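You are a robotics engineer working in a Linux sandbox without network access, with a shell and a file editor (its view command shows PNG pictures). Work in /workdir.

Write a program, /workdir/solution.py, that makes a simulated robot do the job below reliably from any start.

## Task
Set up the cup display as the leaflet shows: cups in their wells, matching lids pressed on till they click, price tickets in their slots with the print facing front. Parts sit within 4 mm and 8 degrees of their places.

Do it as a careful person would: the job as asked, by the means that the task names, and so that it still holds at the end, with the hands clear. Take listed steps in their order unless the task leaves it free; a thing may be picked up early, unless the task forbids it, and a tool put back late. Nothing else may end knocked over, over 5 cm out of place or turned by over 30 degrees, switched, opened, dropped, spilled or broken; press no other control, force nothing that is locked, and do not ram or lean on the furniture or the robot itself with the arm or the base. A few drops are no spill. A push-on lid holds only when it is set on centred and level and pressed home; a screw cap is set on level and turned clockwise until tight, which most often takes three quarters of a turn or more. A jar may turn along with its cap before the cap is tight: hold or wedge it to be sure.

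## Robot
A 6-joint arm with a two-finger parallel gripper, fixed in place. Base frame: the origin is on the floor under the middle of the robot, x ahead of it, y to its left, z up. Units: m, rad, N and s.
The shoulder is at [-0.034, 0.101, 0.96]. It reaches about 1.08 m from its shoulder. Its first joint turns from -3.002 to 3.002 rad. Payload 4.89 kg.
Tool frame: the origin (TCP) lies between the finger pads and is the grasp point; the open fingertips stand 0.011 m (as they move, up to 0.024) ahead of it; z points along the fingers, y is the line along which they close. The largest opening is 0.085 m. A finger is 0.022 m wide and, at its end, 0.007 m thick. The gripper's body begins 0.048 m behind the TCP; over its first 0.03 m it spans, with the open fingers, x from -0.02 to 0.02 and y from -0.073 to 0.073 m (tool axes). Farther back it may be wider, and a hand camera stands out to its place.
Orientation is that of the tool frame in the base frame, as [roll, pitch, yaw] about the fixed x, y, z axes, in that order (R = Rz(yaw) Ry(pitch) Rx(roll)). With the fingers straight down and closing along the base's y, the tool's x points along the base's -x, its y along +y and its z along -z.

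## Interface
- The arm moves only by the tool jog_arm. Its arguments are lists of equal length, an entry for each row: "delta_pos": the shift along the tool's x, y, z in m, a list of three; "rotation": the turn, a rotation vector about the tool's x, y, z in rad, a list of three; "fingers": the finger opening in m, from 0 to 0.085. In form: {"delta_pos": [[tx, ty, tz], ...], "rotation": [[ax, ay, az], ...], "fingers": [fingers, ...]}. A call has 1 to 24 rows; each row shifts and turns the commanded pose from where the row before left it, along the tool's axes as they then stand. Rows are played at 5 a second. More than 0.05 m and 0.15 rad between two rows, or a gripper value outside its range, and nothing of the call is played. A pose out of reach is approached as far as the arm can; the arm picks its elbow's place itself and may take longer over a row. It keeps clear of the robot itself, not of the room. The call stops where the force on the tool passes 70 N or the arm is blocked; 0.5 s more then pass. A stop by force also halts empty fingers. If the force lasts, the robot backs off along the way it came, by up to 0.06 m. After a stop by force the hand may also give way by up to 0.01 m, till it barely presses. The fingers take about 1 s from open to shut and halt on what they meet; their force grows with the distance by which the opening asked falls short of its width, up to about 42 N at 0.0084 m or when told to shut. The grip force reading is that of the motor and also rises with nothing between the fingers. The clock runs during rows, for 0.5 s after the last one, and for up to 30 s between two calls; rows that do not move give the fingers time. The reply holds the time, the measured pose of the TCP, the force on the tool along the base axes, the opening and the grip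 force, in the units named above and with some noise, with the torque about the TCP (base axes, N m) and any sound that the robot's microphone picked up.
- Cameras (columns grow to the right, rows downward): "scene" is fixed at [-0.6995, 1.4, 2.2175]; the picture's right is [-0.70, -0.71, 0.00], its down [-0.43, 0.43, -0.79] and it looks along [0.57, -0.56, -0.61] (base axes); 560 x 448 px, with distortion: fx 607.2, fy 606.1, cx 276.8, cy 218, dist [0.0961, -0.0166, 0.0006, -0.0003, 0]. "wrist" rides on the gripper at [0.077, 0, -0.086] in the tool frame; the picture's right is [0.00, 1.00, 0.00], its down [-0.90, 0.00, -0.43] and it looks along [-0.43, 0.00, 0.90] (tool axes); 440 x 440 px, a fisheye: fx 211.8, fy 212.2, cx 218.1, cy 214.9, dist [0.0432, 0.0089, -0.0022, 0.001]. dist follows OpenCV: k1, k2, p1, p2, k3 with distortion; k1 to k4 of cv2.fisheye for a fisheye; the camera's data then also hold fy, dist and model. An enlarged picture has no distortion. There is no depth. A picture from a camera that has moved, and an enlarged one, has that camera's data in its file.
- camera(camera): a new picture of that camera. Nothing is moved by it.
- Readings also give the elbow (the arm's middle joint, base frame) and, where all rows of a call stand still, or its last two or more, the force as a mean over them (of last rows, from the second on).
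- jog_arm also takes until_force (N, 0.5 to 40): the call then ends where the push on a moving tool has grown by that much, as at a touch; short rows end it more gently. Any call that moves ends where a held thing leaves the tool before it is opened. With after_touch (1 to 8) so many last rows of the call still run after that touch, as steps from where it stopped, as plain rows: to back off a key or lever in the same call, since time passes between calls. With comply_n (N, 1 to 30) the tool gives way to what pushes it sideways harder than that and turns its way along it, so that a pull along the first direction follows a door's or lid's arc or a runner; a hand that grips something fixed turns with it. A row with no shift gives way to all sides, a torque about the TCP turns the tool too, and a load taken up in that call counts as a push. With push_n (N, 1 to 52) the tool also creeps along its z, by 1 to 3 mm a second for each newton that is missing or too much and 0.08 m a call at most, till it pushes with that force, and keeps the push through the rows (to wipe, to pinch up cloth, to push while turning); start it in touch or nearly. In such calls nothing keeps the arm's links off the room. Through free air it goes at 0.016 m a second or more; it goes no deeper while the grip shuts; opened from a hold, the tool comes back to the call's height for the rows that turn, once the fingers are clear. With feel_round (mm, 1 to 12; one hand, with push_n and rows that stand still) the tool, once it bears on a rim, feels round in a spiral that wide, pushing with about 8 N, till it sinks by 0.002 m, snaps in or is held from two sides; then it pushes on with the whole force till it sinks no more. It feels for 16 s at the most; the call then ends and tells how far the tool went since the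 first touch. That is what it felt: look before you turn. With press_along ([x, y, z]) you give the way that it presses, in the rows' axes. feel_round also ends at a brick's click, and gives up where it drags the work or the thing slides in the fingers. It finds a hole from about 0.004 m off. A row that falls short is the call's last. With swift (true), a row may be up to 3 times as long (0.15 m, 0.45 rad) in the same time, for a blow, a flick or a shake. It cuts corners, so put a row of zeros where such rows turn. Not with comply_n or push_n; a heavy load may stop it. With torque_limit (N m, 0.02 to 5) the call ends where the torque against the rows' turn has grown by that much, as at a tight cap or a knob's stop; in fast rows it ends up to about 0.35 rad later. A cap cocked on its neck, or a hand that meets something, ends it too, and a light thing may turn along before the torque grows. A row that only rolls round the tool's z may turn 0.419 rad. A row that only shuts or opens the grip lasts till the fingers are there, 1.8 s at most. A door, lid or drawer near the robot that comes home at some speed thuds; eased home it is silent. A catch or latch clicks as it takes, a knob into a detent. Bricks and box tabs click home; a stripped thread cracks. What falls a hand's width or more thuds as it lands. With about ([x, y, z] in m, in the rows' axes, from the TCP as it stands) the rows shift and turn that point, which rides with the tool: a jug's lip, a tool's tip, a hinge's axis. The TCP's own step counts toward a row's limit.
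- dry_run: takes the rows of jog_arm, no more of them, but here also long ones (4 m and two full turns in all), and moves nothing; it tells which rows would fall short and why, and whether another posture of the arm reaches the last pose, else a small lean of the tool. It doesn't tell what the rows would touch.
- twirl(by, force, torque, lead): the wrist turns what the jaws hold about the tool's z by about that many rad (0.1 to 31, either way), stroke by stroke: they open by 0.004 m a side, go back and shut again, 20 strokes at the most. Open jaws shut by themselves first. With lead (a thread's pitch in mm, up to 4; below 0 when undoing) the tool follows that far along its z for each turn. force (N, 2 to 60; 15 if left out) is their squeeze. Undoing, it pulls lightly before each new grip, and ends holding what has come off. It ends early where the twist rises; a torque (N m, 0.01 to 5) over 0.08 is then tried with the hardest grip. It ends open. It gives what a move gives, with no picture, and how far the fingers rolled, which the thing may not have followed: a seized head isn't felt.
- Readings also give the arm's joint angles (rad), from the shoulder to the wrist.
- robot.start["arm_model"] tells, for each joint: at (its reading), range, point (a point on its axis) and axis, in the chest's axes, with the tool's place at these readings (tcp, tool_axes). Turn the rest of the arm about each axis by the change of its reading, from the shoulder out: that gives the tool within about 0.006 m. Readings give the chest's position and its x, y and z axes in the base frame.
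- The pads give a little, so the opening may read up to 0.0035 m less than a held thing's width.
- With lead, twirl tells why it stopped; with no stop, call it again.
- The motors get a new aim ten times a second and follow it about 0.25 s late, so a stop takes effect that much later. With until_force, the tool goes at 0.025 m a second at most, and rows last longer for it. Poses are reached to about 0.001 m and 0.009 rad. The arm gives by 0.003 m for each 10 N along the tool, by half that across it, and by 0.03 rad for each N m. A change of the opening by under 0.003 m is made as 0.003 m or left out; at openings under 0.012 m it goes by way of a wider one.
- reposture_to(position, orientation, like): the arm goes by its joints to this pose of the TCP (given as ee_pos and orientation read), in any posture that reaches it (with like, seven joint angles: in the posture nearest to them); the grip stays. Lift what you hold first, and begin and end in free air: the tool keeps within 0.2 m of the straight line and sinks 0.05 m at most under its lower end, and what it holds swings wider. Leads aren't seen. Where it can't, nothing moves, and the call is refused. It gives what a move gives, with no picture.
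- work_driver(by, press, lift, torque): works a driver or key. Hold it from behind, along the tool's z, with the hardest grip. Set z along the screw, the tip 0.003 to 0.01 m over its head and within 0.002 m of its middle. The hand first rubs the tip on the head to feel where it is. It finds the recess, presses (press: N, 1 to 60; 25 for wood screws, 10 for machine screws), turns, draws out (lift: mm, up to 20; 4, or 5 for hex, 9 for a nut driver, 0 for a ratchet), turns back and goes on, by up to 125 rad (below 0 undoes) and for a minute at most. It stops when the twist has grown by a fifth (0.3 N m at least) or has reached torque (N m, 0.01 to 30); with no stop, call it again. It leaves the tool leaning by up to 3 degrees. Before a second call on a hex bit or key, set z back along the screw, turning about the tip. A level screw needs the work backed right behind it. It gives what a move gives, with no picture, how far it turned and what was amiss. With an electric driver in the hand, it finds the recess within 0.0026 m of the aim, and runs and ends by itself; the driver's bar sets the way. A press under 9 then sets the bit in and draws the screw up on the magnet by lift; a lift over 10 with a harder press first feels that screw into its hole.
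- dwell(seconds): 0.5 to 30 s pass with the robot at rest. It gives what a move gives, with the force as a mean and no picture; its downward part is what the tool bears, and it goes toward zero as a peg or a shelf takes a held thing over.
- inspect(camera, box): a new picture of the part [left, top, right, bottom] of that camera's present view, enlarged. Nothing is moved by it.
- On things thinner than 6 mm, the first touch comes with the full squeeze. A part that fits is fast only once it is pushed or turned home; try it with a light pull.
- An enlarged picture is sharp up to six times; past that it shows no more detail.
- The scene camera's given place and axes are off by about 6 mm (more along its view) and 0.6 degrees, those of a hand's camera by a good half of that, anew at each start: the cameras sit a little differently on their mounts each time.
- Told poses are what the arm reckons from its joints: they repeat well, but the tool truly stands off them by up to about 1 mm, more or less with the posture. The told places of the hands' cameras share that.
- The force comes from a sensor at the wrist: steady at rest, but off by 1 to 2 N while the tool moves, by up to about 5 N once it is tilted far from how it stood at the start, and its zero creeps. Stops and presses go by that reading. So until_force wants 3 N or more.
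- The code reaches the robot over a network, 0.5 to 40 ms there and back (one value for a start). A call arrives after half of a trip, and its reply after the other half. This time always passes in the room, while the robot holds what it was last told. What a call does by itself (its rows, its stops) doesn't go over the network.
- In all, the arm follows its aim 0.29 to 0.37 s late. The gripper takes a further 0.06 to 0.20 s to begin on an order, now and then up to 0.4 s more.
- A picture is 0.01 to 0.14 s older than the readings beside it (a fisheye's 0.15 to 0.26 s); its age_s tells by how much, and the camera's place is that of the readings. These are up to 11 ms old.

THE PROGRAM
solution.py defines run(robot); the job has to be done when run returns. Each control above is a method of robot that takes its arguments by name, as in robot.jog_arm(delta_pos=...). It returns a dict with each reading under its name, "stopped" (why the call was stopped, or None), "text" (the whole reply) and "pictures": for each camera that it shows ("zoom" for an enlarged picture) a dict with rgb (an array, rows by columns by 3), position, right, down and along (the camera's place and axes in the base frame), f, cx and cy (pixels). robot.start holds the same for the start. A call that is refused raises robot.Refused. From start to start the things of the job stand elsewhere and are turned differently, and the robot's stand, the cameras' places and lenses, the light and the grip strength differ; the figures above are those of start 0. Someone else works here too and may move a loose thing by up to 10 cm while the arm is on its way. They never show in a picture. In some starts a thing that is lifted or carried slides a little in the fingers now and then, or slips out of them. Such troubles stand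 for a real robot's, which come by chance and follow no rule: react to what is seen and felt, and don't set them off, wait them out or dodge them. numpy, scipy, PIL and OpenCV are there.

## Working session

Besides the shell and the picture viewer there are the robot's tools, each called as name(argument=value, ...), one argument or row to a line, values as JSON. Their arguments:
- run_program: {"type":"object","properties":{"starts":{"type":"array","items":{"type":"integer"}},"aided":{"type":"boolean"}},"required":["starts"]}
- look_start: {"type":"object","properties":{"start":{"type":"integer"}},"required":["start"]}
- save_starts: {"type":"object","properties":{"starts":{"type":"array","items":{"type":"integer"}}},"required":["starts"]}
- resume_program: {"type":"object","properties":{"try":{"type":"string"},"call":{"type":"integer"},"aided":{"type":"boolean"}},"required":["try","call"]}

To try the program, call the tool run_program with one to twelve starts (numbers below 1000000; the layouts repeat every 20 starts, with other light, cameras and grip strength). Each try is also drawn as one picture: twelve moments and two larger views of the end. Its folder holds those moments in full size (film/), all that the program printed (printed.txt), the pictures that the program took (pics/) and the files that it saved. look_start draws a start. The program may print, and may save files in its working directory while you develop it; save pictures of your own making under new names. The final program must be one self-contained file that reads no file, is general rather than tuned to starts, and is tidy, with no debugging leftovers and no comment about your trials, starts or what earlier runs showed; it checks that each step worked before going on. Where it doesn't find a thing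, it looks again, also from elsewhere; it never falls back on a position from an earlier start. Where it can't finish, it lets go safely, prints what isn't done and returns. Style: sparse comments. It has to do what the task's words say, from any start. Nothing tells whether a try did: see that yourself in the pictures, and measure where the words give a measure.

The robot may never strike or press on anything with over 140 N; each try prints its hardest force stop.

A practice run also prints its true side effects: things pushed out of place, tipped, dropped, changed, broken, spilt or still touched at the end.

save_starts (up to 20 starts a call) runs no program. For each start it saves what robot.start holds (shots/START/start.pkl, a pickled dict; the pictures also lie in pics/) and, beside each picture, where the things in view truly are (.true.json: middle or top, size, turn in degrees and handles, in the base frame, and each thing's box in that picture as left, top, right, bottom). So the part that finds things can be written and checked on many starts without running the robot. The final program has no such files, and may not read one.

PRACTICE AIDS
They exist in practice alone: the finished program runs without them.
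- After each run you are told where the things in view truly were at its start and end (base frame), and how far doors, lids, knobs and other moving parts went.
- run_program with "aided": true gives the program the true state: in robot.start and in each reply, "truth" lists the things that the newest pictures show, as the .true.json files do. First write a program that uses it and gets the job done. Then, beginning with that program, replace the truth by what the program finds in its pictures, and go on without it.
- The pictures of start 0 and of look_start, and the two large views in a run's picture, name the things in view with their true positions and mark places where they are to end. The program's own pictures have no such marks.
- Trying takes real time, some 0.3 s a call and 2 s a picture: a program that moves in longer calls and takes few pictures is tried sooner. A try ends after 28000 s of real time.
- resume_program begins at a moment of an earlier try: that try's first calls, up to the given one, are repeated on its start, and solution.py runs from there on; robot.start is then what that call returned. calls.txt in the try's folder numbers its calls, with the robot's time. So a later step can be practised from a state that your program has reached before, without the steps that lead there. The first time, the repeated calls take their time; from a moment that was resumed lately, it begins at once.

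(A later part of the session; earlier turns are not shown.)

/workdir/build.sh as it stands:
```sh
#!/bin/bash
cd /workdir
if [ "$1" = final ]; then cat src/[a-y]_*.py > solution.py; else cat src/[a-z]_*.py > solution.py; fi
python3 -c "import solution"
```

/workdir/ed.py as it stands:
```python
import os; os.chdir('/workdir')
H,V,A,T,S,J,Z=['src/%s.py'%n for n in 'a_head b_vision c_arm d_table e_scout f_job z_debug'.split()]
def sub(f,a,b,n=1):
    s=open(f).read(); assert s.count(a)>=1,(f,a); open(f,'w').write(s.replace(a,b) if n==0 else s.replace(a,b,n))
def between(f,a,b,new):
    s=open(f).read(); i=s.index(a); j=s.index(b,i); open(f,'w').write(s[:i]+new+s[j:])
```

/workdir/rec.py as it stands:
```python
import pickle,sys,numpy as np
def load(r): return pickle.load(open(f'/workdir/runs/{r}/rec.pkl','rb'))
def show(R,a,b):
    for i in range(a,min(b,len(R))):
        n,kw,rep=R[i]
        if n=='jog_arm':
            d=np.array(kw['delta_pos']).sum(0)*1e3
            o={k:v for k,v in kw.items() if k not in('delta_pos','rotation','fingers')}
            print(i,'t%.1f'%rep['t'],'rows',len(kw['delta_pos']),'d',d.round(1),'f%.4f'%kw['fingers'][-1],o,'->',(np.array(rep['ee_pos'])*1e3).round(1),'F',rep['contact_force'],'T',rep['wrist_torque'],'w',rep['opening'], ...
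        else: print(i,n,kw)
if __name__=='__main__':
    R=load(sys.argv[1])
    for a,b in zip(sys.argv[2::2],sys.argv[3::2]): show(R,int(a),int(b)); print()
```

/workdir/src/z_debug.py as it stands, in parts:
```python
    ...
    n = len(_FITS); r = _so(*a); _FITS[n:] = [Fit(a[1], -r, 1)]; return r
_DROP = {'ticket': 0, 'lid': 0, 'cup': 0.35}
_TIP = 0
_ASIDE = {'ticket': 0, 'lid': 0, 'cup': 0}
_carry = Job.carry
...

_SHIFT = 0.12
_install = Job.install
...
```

run_program(
  starts=[85,0,1,2,3,4,5,6,7,8],
)

```text
start 85: the program ran to its end; ended at 834 s after 816 calls; force stops 0; side effects: none; picture: runs/030_start85/film.png
truly, at the start (base frame, m): yellow cup middle [0.555, 0.49, 0.749], turned -90.0 degrees; red cup middle [0.47, 0.407, 0.752], turned -90.0 degrees; green cup middle [0.64, 0.407, 0.754], turned -90.0 degrees; orange cup middle [0.47, 0.49, 0.757], turned -90.0 degrees; blue cup middle [0.64, 0.49, 0.76], turned -90.0 degrees; purple cup middle [0.555, 0.407, 0.762], turned -90.0 degrees; yellow price ticket middle [0.467, 0.165, 0.752], turned -90.0 degrees; red price ticket middle [0.467, 0.034, 0.752], turned -90.0 degrees; green price ticket middle [0.467, 0.295, 0.752], turned -90.0 degrees; orange price ticket middle [0.467, -0.031, 0.752], turned -90.0 degrees; blue price ticket middle [0.467, 0.099, 0.752], turned -90.0 degrees; purple price ticket middle [0.467, 0.23, 0.752], turned -90.0 degrees; yellow lid middle [0.465, -0.228, 0.737], turned -90.0 degrees; red lid middle [0.631, -0.246, 0.737], turned 141.0 degrees; green lid middle [0.552, -0.143, 0.737], turned -90.0 degrees; orange lid middle [0.639, -0.143, 0.737], turned -90.0 degrees
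truly, at the end (base frame, m): red cup middle [0.622, 0.233, 0.774], turned -169.0 degrees; green cup middle [0.621, 0.166, 0.776], turned -90.0 degrees; orange cup middle [0.62, 0.1, 0.779], turned -165.0 degrees; blue cup middle [0.621, 0.031, 0.782], turned -88.0 degrees; purple cup middle [0.622, -0.038, 0.784], turned -89.0 degrees; yellow price ticket middle [0.551, 0.302, 0.755], turned -90.0 degrees; red price ticket middle [0.552, 0.234, 0.755], turned -90.0 degrees; green price ticket middle [0.551, 0.166, 0.755], turned -90.0 degrees; orange price ticket middle [0.551, 0.098, 0.755], turned -90.0 degrees; blue price ticket middle [0.551, 0.03, 0.755], turned -90.0 degrees; purple price ticket middle [0.551, -0.037, 0.755], turned -90.0 degrees; yellow lid middle [0.62, 0.302, 0.787], turned -104.0 degrees; red lid middle [0.622, 0.233, 0.792], turned 141.0 degrees; green lid middle [0.621, 0.166, 0.797], turned -90.0 degrees; orange lid middle [0.62, 0.1, 0.803], turned -146.0 degrees; blue lid middle [0.621, 0.031, 0.808], turned 121.0 degrees
blue cup: INJECTED drop at 0.57
orange cup: INJECTED drop at 0.74
orange cup: it meets nothing
green cup: INJECTED drop at 0.32
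red cup: INJECTED drop at 0.27
yellow cup: INJECTED drop at 0.59
The display is set up.

start 0: the program ran to its end; ended at 897 s after 901 calls; force stops 0; side effects: none; picture: runs/030_start0/film.png
truly, at the start (base frame, m): yellow cup middle [0.555, 0.49, 0.749], turned -90.0 degrees; red cup middle [0.47, 0.407, 0.752], turned -90.0 degrees; green cup middle [0.626, 0.389, 0.754], turned 16.0 degrees; orange cup middle [0.468, 0.481, 0.757], turned -63.0 degrees; blue cup middle [0.64, 0.49, 0.76], turned -90.0 degrees; purple cup middle [0.555, 0.407, 0.762], turned -90.0 degrees; yellow price ticket middle [0.467, 0.165, 0.752], turned -90.0 degrees; red price ticket middle [0.467, 0.034, 0.752], turned -90.0 degrees; green price ticket middle [0.467, 0.295, 0.752], turned -90.0 degrees; orange price ticket middle [0.467, -0.031, 0.752], turned -90.0 degrees; blue price ticket middle [0.467, 0.099, 0.752], turned -90.0 degrees; purple price ticket middle [0.467, 0.23, 0.752], turned -90.0 degrees; yellow lid middle [0.465, -0.228, 0.737], turned -90.0 degrees; red lid middle [0.639, -0.228, 0.737], turned -90.0 degrees; green lid middle [0.552, -0.143, 0.737], turned -90.0 degrees; orange lid middle [0.639, -0.143, 0.737], turned -90.0 degrees
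truly, at the end (base frame, m): yellow cup middle [0.621, 0.303, 0.771], turned -105.0 degrees; red cup middle [0.62, 0.234, 0.774], turned -89.0 degrees; green cup middle [0.62, 0.165, 0.776], turned 16.0 degrees; orange cup middle [0.621, 0.099, 0.779], turned -155.0 degrees; blue cup middle [0.621, 0.031, 0.782], turned -90.0 degrees; purple cup middle [0.622, -0.037, 0.784], turned -120.0 degrees; yellow price ticket middle [0.551, 0.301, 0.755], turned -90.0 degrees; red price ticket middle [0.551, 0.234, 0.755], turned -90.0 degrees; green price ticket middle [0.551, 0.166, 0.755], turned -90.0 degrees; orange price ticket middle [0.551, 0.099, 0.755], turned -90.0 degrees; blue price ticket middle [0.551, 0.031, 0.755], turned -90.0 degrees; purple price ticket middle [0.551, -0.037, 0.755], turned -90.0 degrees; yellow lid middle [0.621, 0.303, 0.787], turned -90.0 degrees; red lid middle [0.62, 0.234, 0.792], turned -70.0 degrees; green lid middle [0.62, 0.165, 0.797], turned -89.0 degrees; orange lid middle [0.621, 0.099, 0.803], turned -123.0 degrees
blue cup: INJECTED drop at 0.38
orange cup: INJECTED drop at 0.45
orange cup: it has turned in the fingers
red cup: INJECTED drop at 0.29
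yellow cup: the hand has no room to put it there
The display is set up.

start 1: the program ran to its end; ended at 683 s after 676 calls; force stops 0; side effects: none; picture: runs/030_start1/film.png
truly, at the start (base frame, m): yellow cup middle [0.636, 0.472, 0.749], turned 77.0 degrees; red cup middle [0.57, 0.407, 0.752], turned -90.0 degrees; green cup middle [0.74, 0.407, 0.754], turned -90.0 degrees; orange cup middle [0.57, 0.49, 0.757], turned -90.0 degrees; blue cup middle [0.74, 0.49, 0.76], turned -90.0 degrees; purple cup middle [0.655, 0.407, 0.762], turned -90.0 degrees; yellow price ticket middle [0.567, 0.165, 0.752], turned -90.0 degrees; red price ticket middle [0.567, 0.034, 0.752], turned -90.0 degrees; green price ticket middle [0.567, 0.295, 0.752], turned -90.0 degrees; orange price ticket middle [0.567, -0.031, 0.752], turned -90.0 degrees; blue price ticket middle [0.567, 0.099, 0.752], turned -90.0 degrees; purple price ticket middle [0.567, 0.23, 0.752], turned -90.0 degrees; yellow lid middle [0.565, -0.228, 0.737], turned -90.0 degrees; red lid middle [0.739, -0.228, 0.737], turned -90.0 degrees; green lid middle [0.652, -0.143, 0.737], turned -90.0 degrees; orange lid middle [0.739, -0.143, 0.737], turned -90.0 degrees
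truly, at the end (base frame, m): yellow cup middle [0.721, 0.303, 0.771], turned 76.0 degrees; red cup middle [0.721, 0.233, 0.774], turned -90.0 degrees; green cup middle [0.721, 0.166, 0.776], turned -91.0 degrees; orange cup middle [0.721, 0.099, 0.779], turned -19.0 degrees; blue cup middle [0.722, 0.031, 0.782], turned -90.0 degrees; purple cup middle [0.722, -0.037, 0.784], turned -90.0 degrees; yellow price ticket middle [0.651, 0.302, 0.755], turned -90.0 degrees; red price ticket middle [0.651, 0.234, 0.755], turned -90.0 degrees; green price ticket middle [0.651, 0.167, 0.755], turned -90.0 degrees; orange price ticket middle [0.651, 0.098, 0.755], turned -90.0 degrees; blue price ticket middle [0.651, 0.031, 0.755], turned -90.0 degrees; purple price ticket middle [0.651, -0.037, 0.755], turned -90.0 degrees; yellow lid middle [0.721, 0.303, 0.787], turned -90.0 degrees; red lid middle [0.721, 0.233, 0.792], turned -70.0 degrees; green lid middle [0.721, 0.166, 0.797], turned -91.0 degrees; orange lid middle [0.721, 0.099, 0.803], turned -130.0 degrees
orange cup: INJECTED drop at 0.33
orange cup: the way was cut short: stopped in row 10: the held thing left the tool; the commanded pose is now 
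orange ticket: the way was cut short: stopped in row 5: the held thing left the tool; the commanded pose is no
The display is set up.

start 2: the program ran to its end; ended at 703 s after 660 calls; force stops 0; side effects: none; picture: runs/030_start2/film.png
truly, at the start (base frame, m): yellow cup middle [0.705, 0.54, 0.749], turned -90.0 degrees; red cup middle [0.606, 0.475, 0.752], turned -46.0 degrees; green cup middle [0.79, 0.457, 0.754], turned -90.0 degrees; orange cup middle [0.62, 0.54, 0.757], turned -90.0 degrees; blue cup middle [0.79, 0.54, 0.76], turned -90.0 degrees; purple cup middle [0.705, 0.457, 0.762], turned -90.0 degrees; yellow price ticket middle [0.617, 0.215, 0.752], turned -90.0 degrees; red price ticket middle [0.617, 0.084, 0.752], turned -90.0 degrees; green price ticket middle [0.617, 0.345, 0.752], turned -90.0 degrees; orange price ticket middle [0.617, 0.019, 0.752], turned -90.0 degrees; blue price ticket middle [0.617, 0.149, 0.752], turned -90.0 degrees; purple price ticket middle [0.617, 0.28, 0.752], turned -90.0 degrees; yellow lid middle [0.615, -0.178, 0.737], turned -90.0 degrees; red lid middle [0.789, -0.178, 0.737], turned -90.0 degrees; green lid middle [0.702, -0.093, 0.737], turned -90.0 degrees; orange lid middle [0.789, -0.093, 0.737], turned -90.0 degrees
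truly, at the end (base frame, m): red cup middle [0.771, 0.284, 0.774], turned -45.0 degrees; green cup middle [0.77, 0.215, 0.776], turned -91.0 degrees; orange cup middle [0.769, 0.149, 0.779], turned -135.0 degrees; blue cup middle [0.77, 0.08, 0.782], turned 149.0 degrees; purple cup middle [0.772, 0.012, 0.784], turned -90.0 degrees; yellow price ticket middle [0.701, 0.351, 0.755], turned -90.0 degrees; red price ticket middle [0.701, 0.284, 0.755], turned -90.0 degrees; green price ticket middle [0.701, 0.216, 0.755], turned -90.0 degrees; orange price ticket middle [0.701, 0.148, 0.755], turned -90.0 degrees; blue price ticket middle [0.701, 0.081, 0.755], turned -90.0 degrees; purple price ticket middle [0.701, 0.012, 0.755], turned -90.0 degrees; yellow lid middle [0.77, 0.352, 0.787], turned -90.0 degrees; red lid middle [0.771, 0.284, 0.792], turned -59.0 degrees; green lid middle [0.77, 0.215, 0.797], turned -90.0 degrees; orange lid middle [0.769, 0.149, 0.803], turned -130.0 degrees; blue lid middle [0.77, 0.08, 0.808], turned -90.0 degrees
blue cup: INJECTED drop at 0.05
orange cup: INJECTED drop at 0.47
The display is set up.

start 3: the program ran to its end; ended at 642 s after 681 calls; force stops 0; side effects: none; picture: runs/030_start3/film.png
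truly, at the start (base frame, m): yellow cup middle [0.705, 0.34, 0.749], turned -90.0 degrees; red cup middle [0.62, 0.257, 0.752], turned -90.0 degrees; green cup middle [0.782, 0.272, 0.754], turned -169.0 degrees; orange cup middle [0.62, 0.34, 0.757], turned -90.0 degrees; blue cup middle [0.79, 0.34, 0.76], turned -90.0 degrees; purple cup middle [0.705, 0.257, 0.762], turned -90.0 degrees; yellow price ticket middle [0.617, 0.015, 0.752], turned -90.0 degrees; red price ticket middle [0.617, -0.116, 0.752], turned -90.0 degrees; green price ticket middle [0.617, 0.145, 0.752], turned -90.0 degrees; orange price ticket middle [0.617, -0.181, 0.752], turned -90.0 degrees; blue price ticket middle [0.617, -0.051, 0.752], turned -90.0 degrees; purple price ticket middle [0.617, 0.08, 0.752], turned -90.0 degrees; yellow lid middle [0.615, -0.378, 0.737], turned -90.0 degrees; red lid middle [0.795, -0.364, 0.737], turned -81.0 degrees; green lid middle [0.702, -0.293, 0.737], turned -90.0 degrees; orange lid middle [0.789, -0.293, 0.737], turned -90.0 degrees
truly, at the end (base frame, m): yellow cup middle [0.771, 0.152, 0.771], turned -88.0 degrees; red cup middle [0.77, 0.084, 0.774], turned -91.0 degrees; green cup middle [0.771, 0.015, 0.776], turned -169.0 degrees; orange cup middle [0.771, -0.053, 0.779], turned -87.0 degrees; blue cup middle [0.772, -0.121, 0.782], turned -90.0 degrees; purple cup middle [0.772, -0.188, 0.784], turned -90.0 degrees; yellow price ticket middle [0.701, 0.152, 0.755], turned -90.0 degrees; red price ticket middle [0.701, 0.084, 0.755], turned -90.0 degrees; green price ticket middle [0.701, 0.016, 0.755], turned -90.0 degrees; orange price ticket middle [0.701, -0.052, 0.755], turned -90.0 degrees; blue price ticket middle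 [0.701, -0.12, 0.755], turned -90.0 degrees; purple price ticket middle [0.701, -0.188, 0.755], turned -90.0 degrees; yellow lid middle [0.771, 0.152, 0.787], turned -146.0 degrees; red lid middle [0.77, 0.084, 0.792], turned -33.0 degrees; green lid middle [0.771, 0.015, 0.797], turned -90.0 degrees; orange lid middle [0.771, -0.053, 0.803], turned -126.0 degrees
The display is set up.

start 4: the program ran to its end; ended at 686 s after 675 calls; force stops 0; side effects: none; picture: runs/030_start4/film.png
truly, at the start (base frame, m): yellow cup middle [0.605, 0.44, 0.749], turned -90.0 degrees; red cup middle [0.502, 0.344, 0.752], turned 43.0 degrees; green cup middle [0.69, 0.357, 0.754], turned -90.0 degrees; orange cup middle [0.52, 0.44, 0.757], turned -90.0 degrees; blue cup middle [0.69, 0.44, 0.76], turned -90.0 degrees; purple cup middle [0.605, 0.357, 0.762], turned -90.0 degrees; yellow price ticket middle [0.517, 0.115, 0.752], turned -90.0 degrees; red price ticket middle [0.517, -0.016, 0.752], turned -90.0 degrees; green price ticket middle [0.517, 0.245, 0.752], turned -90.0 degrees; orange price ticket middle [0.517, -0.081, 0.752], turned -90.0 degrees; blue price ticket middle [0.517, 0.049, 0.752], turned -90.0 degrees; purple price ticket middle [0.517, 0.18, 0.752], turned -90.0 degrees; yellow lid middle [0.515, -0.278, 0.737], turned -90.0 degrees; red lid middle [0.689, -0.278, 0.737], turned -90.0 degrees; green lid middle [0.602, -0.193, 0.737], turned -90.0 degrees; orange lid middle [0.689, -0.193, 0.737], turned -90.0 degrees
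truly, at the end (base frame, m): yellow cup middle [0.67, 0.252, 0.771], turned -90.0 degrees; red cup middle [0.67, 0.184, 0.774], turned 44.0 degrees; green cup middle [0.672, 0.117, 0.776], turned -97.0 degrees; orange cup middle [0.67, 0.048, 0.779], turned -12.0 degrees; blue cup middle [0.67, -0.02, 0.782], turned -90.0 degrees; purple cup middle [0.672, -0.088, 0.784], turned -91.0 degrees; yellow price ticket middle [0.601, 0.252, 0.755], turned -90.0 degrees; red price ticket middle [0.601, 0.183, 0.755], turned -90.0 degrees; green price ticket middle [0.601, 0.116, 0.755], turned -90.0 degrees; orange price ticket middle [0.601, 0.048, 0.755], turned -90.0 degrees; blue price ticket middle [0.601, -0.02, 0.755], turned -90.0 degrees; purple price ticket middle [0.601, -0.088, 0.755], turned -90.0 degrees; yellow lid middle [0.67, 0.252, 0.787], turned -90.0 degrees; red lid middle [0.67, 0.184, 0.792], turned -59.0 degrees; green lid middle [0.672, 0.117, 0.797], turned -90.0 degrees; orange lid middle [0.67, 0.048, 0.803], turned -129.0 degrees
blue cup: INJECTED drop at -0.16
orange cup: INJECTED drop at 0.42
The display is set up.

start 5: the program ran to its end; ended at 936 s after 926 calls; force stops 0; side effects: none; picture: runs/030_start5/film.png
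truly, at the start (base frame, m): yellow cup middle [0.555, 0.49, 0.749], turned -90.0 degrees; red cup middle [0.47, 0.407, 0.752], turned -90.0 degrees; green cup middle [0.64, 0.407, 0.754], turned -90.0 degrees; orange cup middle [0.47, 0.49, 0.757], turned -90.0 degrees; blue cup middle [0.64, 0.49, 0.76], turned -90.0 degrees; purple cup middle [0.555, 0.407, 0.762], turned -90.0 degrees; yellow price ticket middle [0.467, 0.165, 0.752], turned -90.0 degrees; red price ticket middle [0.467, 0.034, 0.752], turned -90.0 degrees; green price ticket middle [0.467, 0.295, 0.752], turned -90.0 degrees; orange price ticket middle [0.467, -0.031, 0.752], turned -90.0 degrees; blue price ticket middle [0.467, 0.099, 0.752], turned -90.0 degrees; purple price ticket middle [0.467, 0.23, 0.752], turned -90.0 degrees; yellow lid middle [0.465, -0.228, 0.737], turned -90.0 degrees; red lid middle [0.631, -0.246, 0.737], turned 141.0 degrees; green lid middle [0.552, -0.143, 0.737], turned -90.0 degrees; orange lid middle [0.639, -0.143, 0.737], turned -90.0 degrees
truly, at the end (base frame, m): yellow cup middle [0.62, 0.302, 0.771], turned -90.0 degrees; red cup middle [0.621, 0.233, 0.774], turned -88.0 degrees; green cup middle [0.621, 0.167, 0.776], turned -90.0 degrees; orange cup middle [0.621, 0.099, 0.779], turned -77.0 degrees; blue cup middle [0.62, 0.031, 0.782], turned 9.0 degrees; purple cup middle [0.623, -0.036, 0.784], turned 15.0 degrees; yellow price ticket middle [0.551, 0.302, 0.755], turned -90.0 degrees; red price ticket middle [0.551, 0.233, 0.755], turned -90.0 degrees; green price ticket middle [0.551, 0.166, 0.755], turned -90.0 degrees; orange price ticket middle [0.551, 0.098, 0.755], turned -90.0 degrees; blue price ticket middle [0.551, 0.03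, 0.755], turned -90.0 degrees; purple price ticket middle [0.551, -0.037, 0.755], turned -90.0 degrees; yellow lid middle [0.62, 0.302, 0.787], turned -77.0 degrees; red lid middle [0.621, 0.233, 0.792], turned 143.0 degrees; green lid middle [0.621, 0.167, 0.797], turned -90.0 degrees; orange lid middle [0.621, 0.099, 0.803], turned -160.0 degrees
purple cup: INJECTED drop at 0.27
blue cup: INJECTED drop at 0.85
blue cup: the hand has no room to take it
yellow cup: INJECTED drop at 0.14
blue cup: the hand has no room to take it
blue cup: the hand has no room to take it
blue cup: the hand has no room to take it
blue cup: the way was cut short: stopped in row 5: the held thing left the tool; the commanded pose is now the
The display is set up.

start 6: the program ran to its end; ended at 610 s after 608 calls; force stops 0; side effects: none; picture: runs/030_start6/film.png
truly, at the start (base frame, m): yellow cup middle [0.655, 0.39, 0.749], turned -90.0 degrees; red cup middle [0.57, 0.307, 0.752], turned -90.0 degrees; green cup middle [0.754, 0.321, 0.754], turned -56.0 degrees; orange cup middle [0.561, 0.378, 0.757], turned -9.0 degrees; blue cup middle [0.74, 0.39, 0.76], turned -90.0 degrees; purple cup middle [0.655, 0.307, 0.762], turned -90.0 degrees; yellow price ticket middle [0.567, 0.065, 0.752], turned -90.0 degrees; red price ticket middle [0.567, -0.066, 0.752], turned -90.0 degrees; green price ticket middle [0.567, 0.195, 0.752], turned -90.0 degrees; orange price ticket middle [0.567, -0.131, 0.752], turned -90.0 degrees; blue price ticket middle [0.567, -0.001, 0.752], turned -90.0 degrees; purple price ticket middle [0.567, 0.13, 0.752], turned -90.0 degrees; yellow lid middle [0.565, -0.328, 0.737], turned -90.0 degrees; red lid middle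 [0.739, -0.328, 0.737], turned -90.0 degrees; green lid middle [0.652, -0.243, 0.737], turned -90.0 degrees; orange lid middle [0.739, -0.243, 0.737], turned -90.0 degrees
truly, at the end (base frame, m): yellow cup middle [0.721, 0.202, 0.771], turned -92.0 degrees; red cup middle [0.721, 0.133, 0.774], turned -90.0 degrees; green cup middle [0.722, 0.065, 0.776], turned -55.0 degrees; orange cup middle [0.72, -0.001, 0.779], turned -9.0 degrees; blue cup middle [0.721, -0.07, 0.782], turned -64.0 degrees; purple cup middle [0.722, -0.137, 0.784], turned -90.0 degrees; yellow price ticket middle [0.651, 0.202, 0.755], turned -90.0 degrees; red price ticket middle [0.651, 0.134, 0.755], turned -90.0 degrees; green price ticket middle [0.651, 0.066, 0.755], turned -90.0 degrees; orange price ticket middle [0.651, -0.002, 0.755], turned -90.0 degrees; blue price ticket middle [0.651, -0.069, 0.755], turned -90.0 degrees; purple price ticket middle [0.651, -0.137, 0.755], turned -90.0 degrees; yellow lid middle [0.721, 0.202, 0.787], turned -79.0 degrees; red lid middle [0.721, 0.133, 0.792], turned -70.0 degrees; green lid middle [0.722, 0.065, 0.797], turned -90.0 degrees; orange lid middle [0.72, -0.001, 0.803], turned -140.0 degrees
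blue cup: INJECTED drop at 0.67
The display is set up.

start 7: the program ran to its end; ended at 719 s after 724 calls; force stops 0; side effects: none; picture: runs/030_start7/film.png
truly, at the start (base frame, m): yellow cup middle [0.7, 0.402, 0.749], turned -145.0 degrees; red cup middle [0.62, 0.307, 0.752], turned -90.0 degrees; green cup middle [0.79, 0.307, 0.754], turned -90.0 degrees; orange cup middle [0.62, 0.39, 0.757], turned -90.0 degrees; blue cup middle [0.79, 0.39, 0.76], turned -90.0 degrees; purple cup middle [0.691, 0.304, 0.762], turned 12.0 degrees; yellow price ticket middle [0.617, 0.065, 0.752], turned -90.0 degrees; red price ticket middle [0.617, -0.066, 0.752], turned -90.0 degrees; green price ticket middle [0.617, 0.195, 0.752], turned -90.0 degrees; orange price ticket middle [0.617, -0.131, 0.752], turned -90.0 degrees; blue price ticket middle [0.617, -0.001, 0.752], turned -90.0 degrees; purple price ticket middle [0.617, 0.13, 0.752], turned -90.0 degrees; yellow lid middle [0.615, -0.328, 0.737], turned -90.0 degrees; red lid middle [0.789, -0.328, 0.737], turned -90.0 degrees; green lid middle [0.702, -0.243, 0.737], turned -90.0 degrees; orange lid middle [0.789, -0.243, 0.737], turned -90.0 degrees
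truly, at the end (base frame, m): yellow cup middle [0.771, 0.203, 0.771], turned -142.0 degrees; red cup middle [0.771, 0.133, 0.774], turned -90.0 degrees; green cup middle [0.771, 0.066, 0.776], turned -90.0 degrees; orange cup middle [0.77, -0.002, 0.779], turned -89.0 degrees; blue cup middle [0.771, -0.07, 0.782], turned -91.0 degrees; purple cup middle [0.773, -0.138, 0.784], turned 16.0 degrees; yellow price ticket middle [0.701, 0.202, 0.755], turned -90.0 degrees; red price ticket middle [0.701, 0.134, 0.755], turned -90.0 degrees; green price ticket middle [0.701, 0.066, 0.755], turned -90.0 degrees; orange price ticket middle [0.701, -0.002, 0.755], turned -90.0 degrees; blue price ticket middle [0.701, -0.069, 0.755], turned -90.0 degrees; purple price ticket middle [0.701, -0.137, 0.755], turned -90.0 degrees; yellow lid middle [0.771, 0.203, 0.787], turned -90.0 degrees; red lid middle [0.771, 0.133, 0.792], turned -60.0 degrees; green lid middle [0.771, 0.066, 0.797], turned -89.0 degrees; orange lid middle [0.77, -0.002, 0.803], turned -130.0 degrees
purple cup: INJECTED drop at -0.19
blue cup: INJECTED drop at 0.76
orange cup: INJECTED drop at 0.89
yellow cup: INJECTED drop at 0.20
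The display is set up.

start 8: the program ran to its end; ended at 535 s after 533 calls; force stops 0; side effects: none; picture: runs/030_start8/film.png
truly, at the start (base frame, m): yellow cup middle [0.605, 0.44, 0.749], turned -90.0 degrees; red cup middle [0.52, 0.357, 0.752], turned -90.0 degrees; green cup middle [0.69, 0.357, 0.754], turned -90.0 degrees; orange cup middle [0.52, 0.44, 0.757], turned -90.0 degrees; blue cup middle [0.69, 0.44, 0.76], turned -90.0 degrees; purple cup middle [0.605, 0.357, 0.762], turned -90.0 degrees; yellow price ticket middle [0.517, 0.115, 0.752], turned -90.0 degrees; red price ticket middle [0.517, -0.016, 0.752], turned -90.0 degrees; green price ticket middle [0.517, 0.245, 0.752], turned -90.0 degrees; orange price ticket middle [0.517, -0.081, 0.752], turned -90.0 degrees; blue price ticket middle [0.517, 0.049, 0.752], turned -90.0 degrees; purple price ticket middle [0.517, 0.18, 0.752], turned -90.0 degrees; yellow lid middle [0.515, -0.278, 0.737], turned -90.0 degrees; red lid middle [0.689, -0.278, 0.737], turned -90.0 degrees; green lid middle [0.602, -0.193, 0.737], turned -90.0 degrees; orange lid middle [0.689, -0.193, 0.737], turned -90.0 degrees
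truly, at the end (base frame, m): yellow cup middle [0.67, 0.252, 0.771], turned -92.0 degrees; red cup middle [0.671, 0.183, 0.774], turned -90.0 degrees; green cup middle [0.671, 0.115, 0.776], turned -90.0 degrees; orange cup middle [0.671, 0.048, 0.779], turned -88.0 degrees; blue cup middle [0.67, -0.02, 0.782], turned -90.0 degrees; purple cup middle [0.672, -0.088, 0.784], turned -89.0 degrees; yellow price ticket middle [0.601, 0.251, 0.755], turned -90.0 degrees; red price ticket middle [0.602, 0.184, 0.755], turned -90.0 degrees; green price ticket middle [0.601, 0.115, 0.755], turned -90.0 degrees; orange price ticket middle [0.601, 0.048, 0.755], turned -90.0 degrees; blue price ticket middle [0.601, -0.019, 0.755], turned -90.0 degrees; purple price ticket middle [0.601, -0.087, 0.755], turned -90.0 degrees; yellow lid middle [0.67, 0.252, 0.787], turned -90.0 degrees; red lid middle [0.671, 0.183, 0.792], turned -71.0 degrees; green lid middle [0.671, 0.115, 0.797], turned -90.0 degrees; orange lid middle [0.671, 0.048, 0.803], turned -128.0 degrees
yellow cup: INJECTED drop at 0.09
The display is set up.
```

```bash
cd /workdir; for s in 85 0 5; do echo == $s; grep -n -B7 -A5 "meets nothing\|has turned\|no room to put\|left the tool; the commanded" runs/030_start$s/log.txt | grep -v sees_stand | cut -c1-190; done; grep -c SHIFTED runs/030*/log.txt; grep -h "sees_stand" runs/030*/log.txt | awk '{print $NF}' | sort | uniq -c
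```

```text
== 85
35-  [107 192s] weigh_grip True w 0.0420 sup [0.63, 0.8] change [ 1.25 -0.29  0.38] [-0.4 -0.5 -0.1]
36-  [111 200s] set_down [469.99 490.56 759.15] [0. 0. 0.]
37-  [114 204s] confirm orange cup True sup [0.79] [469.04 488.25 758.29] [-0.2 -0.2 -0.2]
38-  [117 210s] close_on True w 0.0460 rise 45
39-  [117 210s] pick orange cup w 0.0460 f 23 yaw -90 lean -0 final True in_hand [-0.21  0.   29.81] [127.2 127.2   0.2]
40-  [119 214s] weigh_grip True w 0.0455 sup [0.38, 0.76] change [ 0.83 -2.02 -3.07] [ 3.6 -0.1 -0. ]
42:>> orange cup: it meets nothing
43-  [126 226s] weigh_grip True w 0.0455 sup [0.73, 0.8] change [-2.41 -0.38 -0.81] [-0.2 -0.2  0. ]
44-  [130 234s] set_down [469.99 490.56 759.15] [-0.  -0.   0.2]
45-  [138 248s] locate orange cup at [480.58 494.21 748.9 ] True sup [0.89, 0.85, 0.85, -0.86] [470.85 493.27 759.73] [-0.   0.   1.3]
46-  [138 248s] search orange cup [470.85 493.27 759.73] [-0.   0.   1.3]
47-  [140 251s] confirm orange cup True sup [0.81] [470.93 493.43 759.56] [-0.   0.   1.5]
== 0
34-  [97 170s] confirm orange cup True sup [0.87] [502.22 323.72 760.  ] [ -3.5 -70.6  -3.4]
35-  [102 178s] close_on True w 0.0464 rise 50
36-  [102 178s] pick orange cup w 0.0464 f 25 yaw -6 lean 35 final True in_hand [-15.1    0.    24.53] [106.4 106.4  34.9]
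37-  [105 185s] weigh_grip True w 0.0459 sup [0.1, 0.1, 0.09, 0.04, 0.19, 0.76] change [11.18 -0.85 12.24] [ 0.9 25.6  0.2]
39-     fit_stand [620.86 132.67 734.48] [-0.1  0.   0.1] sup 0.88
40-  [119 212s] weigh_grip False w 0.0459 sup [0.83, 0.86] change [-0.65  0.01  0.48] [0.1 0.9 0. ]
41:>> orange cup: it has turned in the fingers
42-  [122 217s] weigh_grip False w 0.0459 sup [0.86, 0.86] change [0.12 0.13 0.59] [-0.1  0.  -0. ]
43-  [126 225s] set_down [554.6  407.43 759.73] [-0.   0.   0.4]
44-  [134 238s] locate orange cup at [564.78 408.04 749.48] True sup [0.74, 0.83, 0.83, -0.79, 0.8, 0.8, 0.34, 0.8, 0.8, 0.81, 0.26, -0.81, -0.81, -0.33, -0.8, -0.82, -0.8, -0.25] [555.07 40
45-  [134 238s] search orange cup [555.07 408.51 759.73] [  0.   -0.  169.3]
46-  [136 244s] confirm orange cup True sup [0.87] [555.31 408.39 759.76] [  0.  -0. 169.]
--
85-  [224 380s] sink short 12.5 off [ 1.73 -0.83] F [-0.4, 0.2, -0.1]
86-  [227 382s] weigh_grip True w 0.0367 sup [0.81, 0.81] change [ 0.24 -0.29  0.03] [ 0.  0. -0.]
88-  [230 386s] sink short 12.5 off [-1.06  0.51] F [-0.1, -0.2, 0.0]
89-     fit_stand [620.91 132.44 734.51] [-0.  -0.   0.1] sup 0.99
90-  [245 414s] weigh_grip True w 0.0351 sup [0.3, 0.86] change [-0.87 -1.49 -3.25] [ 3.6  1.7 -0. ]
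92:>> yellow cup: the hand has no room to put it there
93-  [248 418s] weigh_grip True w 0.0351 sup [0.84, 0.9] change [-0.66 -0.34 -1.23] [0.1 0.8 0. ]
94-  [252 425s] set_down [469.24 407.4  751.76] [-0.  -0.   0.2]
95-  [260 438s] locate yellow cup at [473.62 408.5  749.51] True sup [0.81, 0.86, 0.87, -0.85] [469.72 408.77 752.07] [ 0.  -0.   0.1]
96-  [260 438s] search yellow cup [469.72 408.77 752.07] [ 0.  -0.   0.1]
97-  [262 441s] confirm yellow cup True sup [0.91] [469.41 408.23 752.06] [ 0. -0.  0.]
== 5
105-  [307 524s] pick blue cup w 0.0446 f 32 yaw -89 lean -6 final False in_hand [ 5.46 -0.   17.5 ] [69.4 69.4 69.2]
106-  [309 530s] weigh_grip True w 0.0446 sup [0.86, 0.86] change [-0.62  0.43 -0.07] [-0.   0.4 -0.1]
107-  [313 537s] set_down [470.65 407.68 756.95] [-39.1 -94.4 105.5]
108-  [316 542s] confirm blue cup True sup [0.75] [469.49 406.77 756.04] [-38.8 -94.2 105.7]
109-  [319 548s] close_on True w 0.0493 rise 58
110-  [319 548s] pick blue cup w 0.0493 f 21 yaw 45 lean 34 final True in_hand [-20.67  -0.    21.56] [98.2 98.2 44.8]
111-   ! 320 549.1 [0.4495, 0.3855, 0.881] stopped in row 5: the held thing left the tool; the commande None
112:>> blue cup: the way was cut short: stopped in row 5: the held thing left the tool; the commanded pose is now the measured one
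113-  [330 564s] locate blue cup at [479.69 402.65 749.53] True sup [0.81, 0.81, 0.85, -0.81] [467.55 403.18 762.29] [ 0.   0.  -0.7]
114-  [330 564s] search blue cup [467.55 403.18 762.29] [ 0.   0.  -0.7]
115-  [332 567s] confirm blue cup True sup [0.88] [467.92 402.61 762.28] [ 0.   0.  -0.7]
116-  [335 573s] close_on True w 0.0500 rise 45
117-  [335 573s] pick blue cup w 0.0500 f 21 yaw -90 lean -0 final True in_hand [-0.08 -0.   31.12] [-127.3 -127.3    0. ]
runs/030_start0/log.txt:4
runs/030_start1/log.txt:1
runs/030_start2/log.txt:3
runs/030_start3/log.txt:3
runs/030_start4/log.txt:2
runs/030_start5/log.txt:1
runs/030_start6/log.txt:1
runs/030_start7/log.txt:2
runs/030_start8/log.txt:0
runs/030_start85/log.txt:1
      9 False
    238 True
```

```bash
cd /workdir && python3 rec.py 030_start85 114 127 | cut -c1-200; grep -n "SHIFTED" -A14 runs/030_start3/log.txt | grep -v "sees_stand\|weigh\|close_on\|pick\|confirm" | cut -c1-150 | head -50
```

```text
114 inspect {'camera': 'wrist', 'box': [130, 117, 313, 300]}
115 t205.5 rows 2 d [-1.7 -0.6  7.4] f0.0620 {} -> [468.9 487.5 824.2] F [0.3, 0.5, -0.2] T [-0.07, 0.04, 0.0] w 0.0625 0.1  
116 t207.7 rows 8 d [ 0.1 -0.1 36.9] f0.0620 {'until_force': 5} -> [468.7 488.5 788. ] F [0.3, -0.1, -0.5] T [0.02, 0.05, 0.02] w 0.0625 0.1  
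117 t209.7 rows 4 d [0. 0. 0.] f0.0400 {} -> [468.6 488.4 788.1] F [0.3, -0.2, -0.3] T [0.03, 0.05, 0.02] w 0.046 22.7  
118 t214.2 rows 19 d [-389.6  152.   -52. ] f0.0400 {} -> [620.5  98.2 839.1] F [0.1, 0.3, 0.3] T [-0.02, 0.01, -0.01] w 0.0455 22.0  
119 inspect {'camera': 'wrist', 'box': [143, 159, 303, 318]}
120 t215.1 rows 1 d [-0.8  0.4 -0. ] f0.0400 {} -> [621.6  97.  839.2] F [-0.4, 0.4, -0.3] T [-0.06, -0.06, -0.01] w 0.0455 21.9  
121 t216.7 rows 5 d [-0. -1. 16.] f0.0400 {'until_force': 3} -> [621.6  97.1 823.4] F [0.1, 0.0, 0.1] T [0.01, -0.01, 0.01] w 0.0455 22.3  
122 t217.7 rows 2 d [ 0.7 -0.3 -0. ] f0.0400 {} -> [621.2  98.3 823.4] F [0.4, -0.1, -0.2] T [0.03, 0.03, 0.02] w 0.0455 22.3  
123 t220.6 rows 11 d [-0.1 -1.1 21. ] f0.0400 {'until_force': 3} -> [621.3  98.  802.7] F [-0.7, 0.2, 0.9] T [0.0, -0.09, 0.01] w 0.0455 22.1  
124 t222.0 rows 4 d [  0.1   1.1 -20. ] f0.0400 {} -> [621.   98.2 822.4] F [-0.1, -0.1, -0.6] T [0.04, -0.01, 0.0] w 0.0455 21.7  
125 t226.3 rows 18 d [ 392.1 -150.3    5.3] f0.0400 {} -> [471.3 490.6 809.8] F [-0.1, 0.3, 0.3] T [-0.03, -0.02, 0.01] w 0.0455 21.6  
126 inspect {'camera': 'wrist', 'box': [138, 158, 301, 322]}

26:   SHIFTED green cup [0.86 1.63 0.  ]
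32-  [77 122s] sink short 1.0 off [ 0.71 -0.23] F [-0.2, 0.3, 0.5]
33-  [80 126s] seated green cup True sup 0.82 [ 0.68 -0.76  0.67] [ 0.5 -0.3 -0. ]
39-  [93 145s] sink short 1.4 off [-0.68  0.22] F [-0.1, 0.1, 0.7]
40-  [96 148s] seated red cup True sup 0.83 [-0.71 -0.77  0.51] [ 0.2 -0.3 -0. ]
--
68:   SHIFTED orange lid [0.31 4.33 0.  ]
74-  [178 280s] sink short 3.4 off [ 0.52 -0.18] F [0.6, 0.0, 0.8]
77-  [184 287s] sink short 4.8 off [ 1.37 -0.33] F [0.9, 0.3, 1.5]
80-  [191 294s] sink short 5.3 off [-1.32  0.14] F [0.3, 0.7, 0.9]
81-     fit_stand [770.5  -17.43 732.66] [0.  0.2 0. ] sup 0.98
--
147:   SHIFTED red ticket [ 0.49 -4.88  0.  ]
153-  [337 541s] sink short 9.4 off [0.34 0.67] F [0.3, 0.2, 0.5]
156-  [344 548s] sink short 9.1 off [0.62 0.33] F [0.1, -0.3, 0.4]
159-  [352 557s] sink short 9.3 off [ 0.2  -0.25] F [0.0, 0.2, 1.0]
160-     fit_stand [770.46 -17.2  732.61] [0.1 0.2 0. ] sup 0.94
```

```bash
cd /workdir && python3 - <<'EOF'
from ed import *
sub(Z,"_SHIFT = 0.12","_SHIFT = 0")
sub(Z,"'cup': 0.35}","'cup': 0}")
EOF
grep -n "^_[A-Z]* = " src/z_debug.py; ./build.sh && cp -r src old/src_031
```

```text
5:_REC = []
6:_LINES = []
34:_FITS = []
76:_DROP = {'ticket': 0, 'lid': 0, 'cup': 0}
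77:_TIP = 0
78:_ASIDE = {'ticket': 0, 'lid': 0, 'cup': 0}
124:_SHIFT = 0
```

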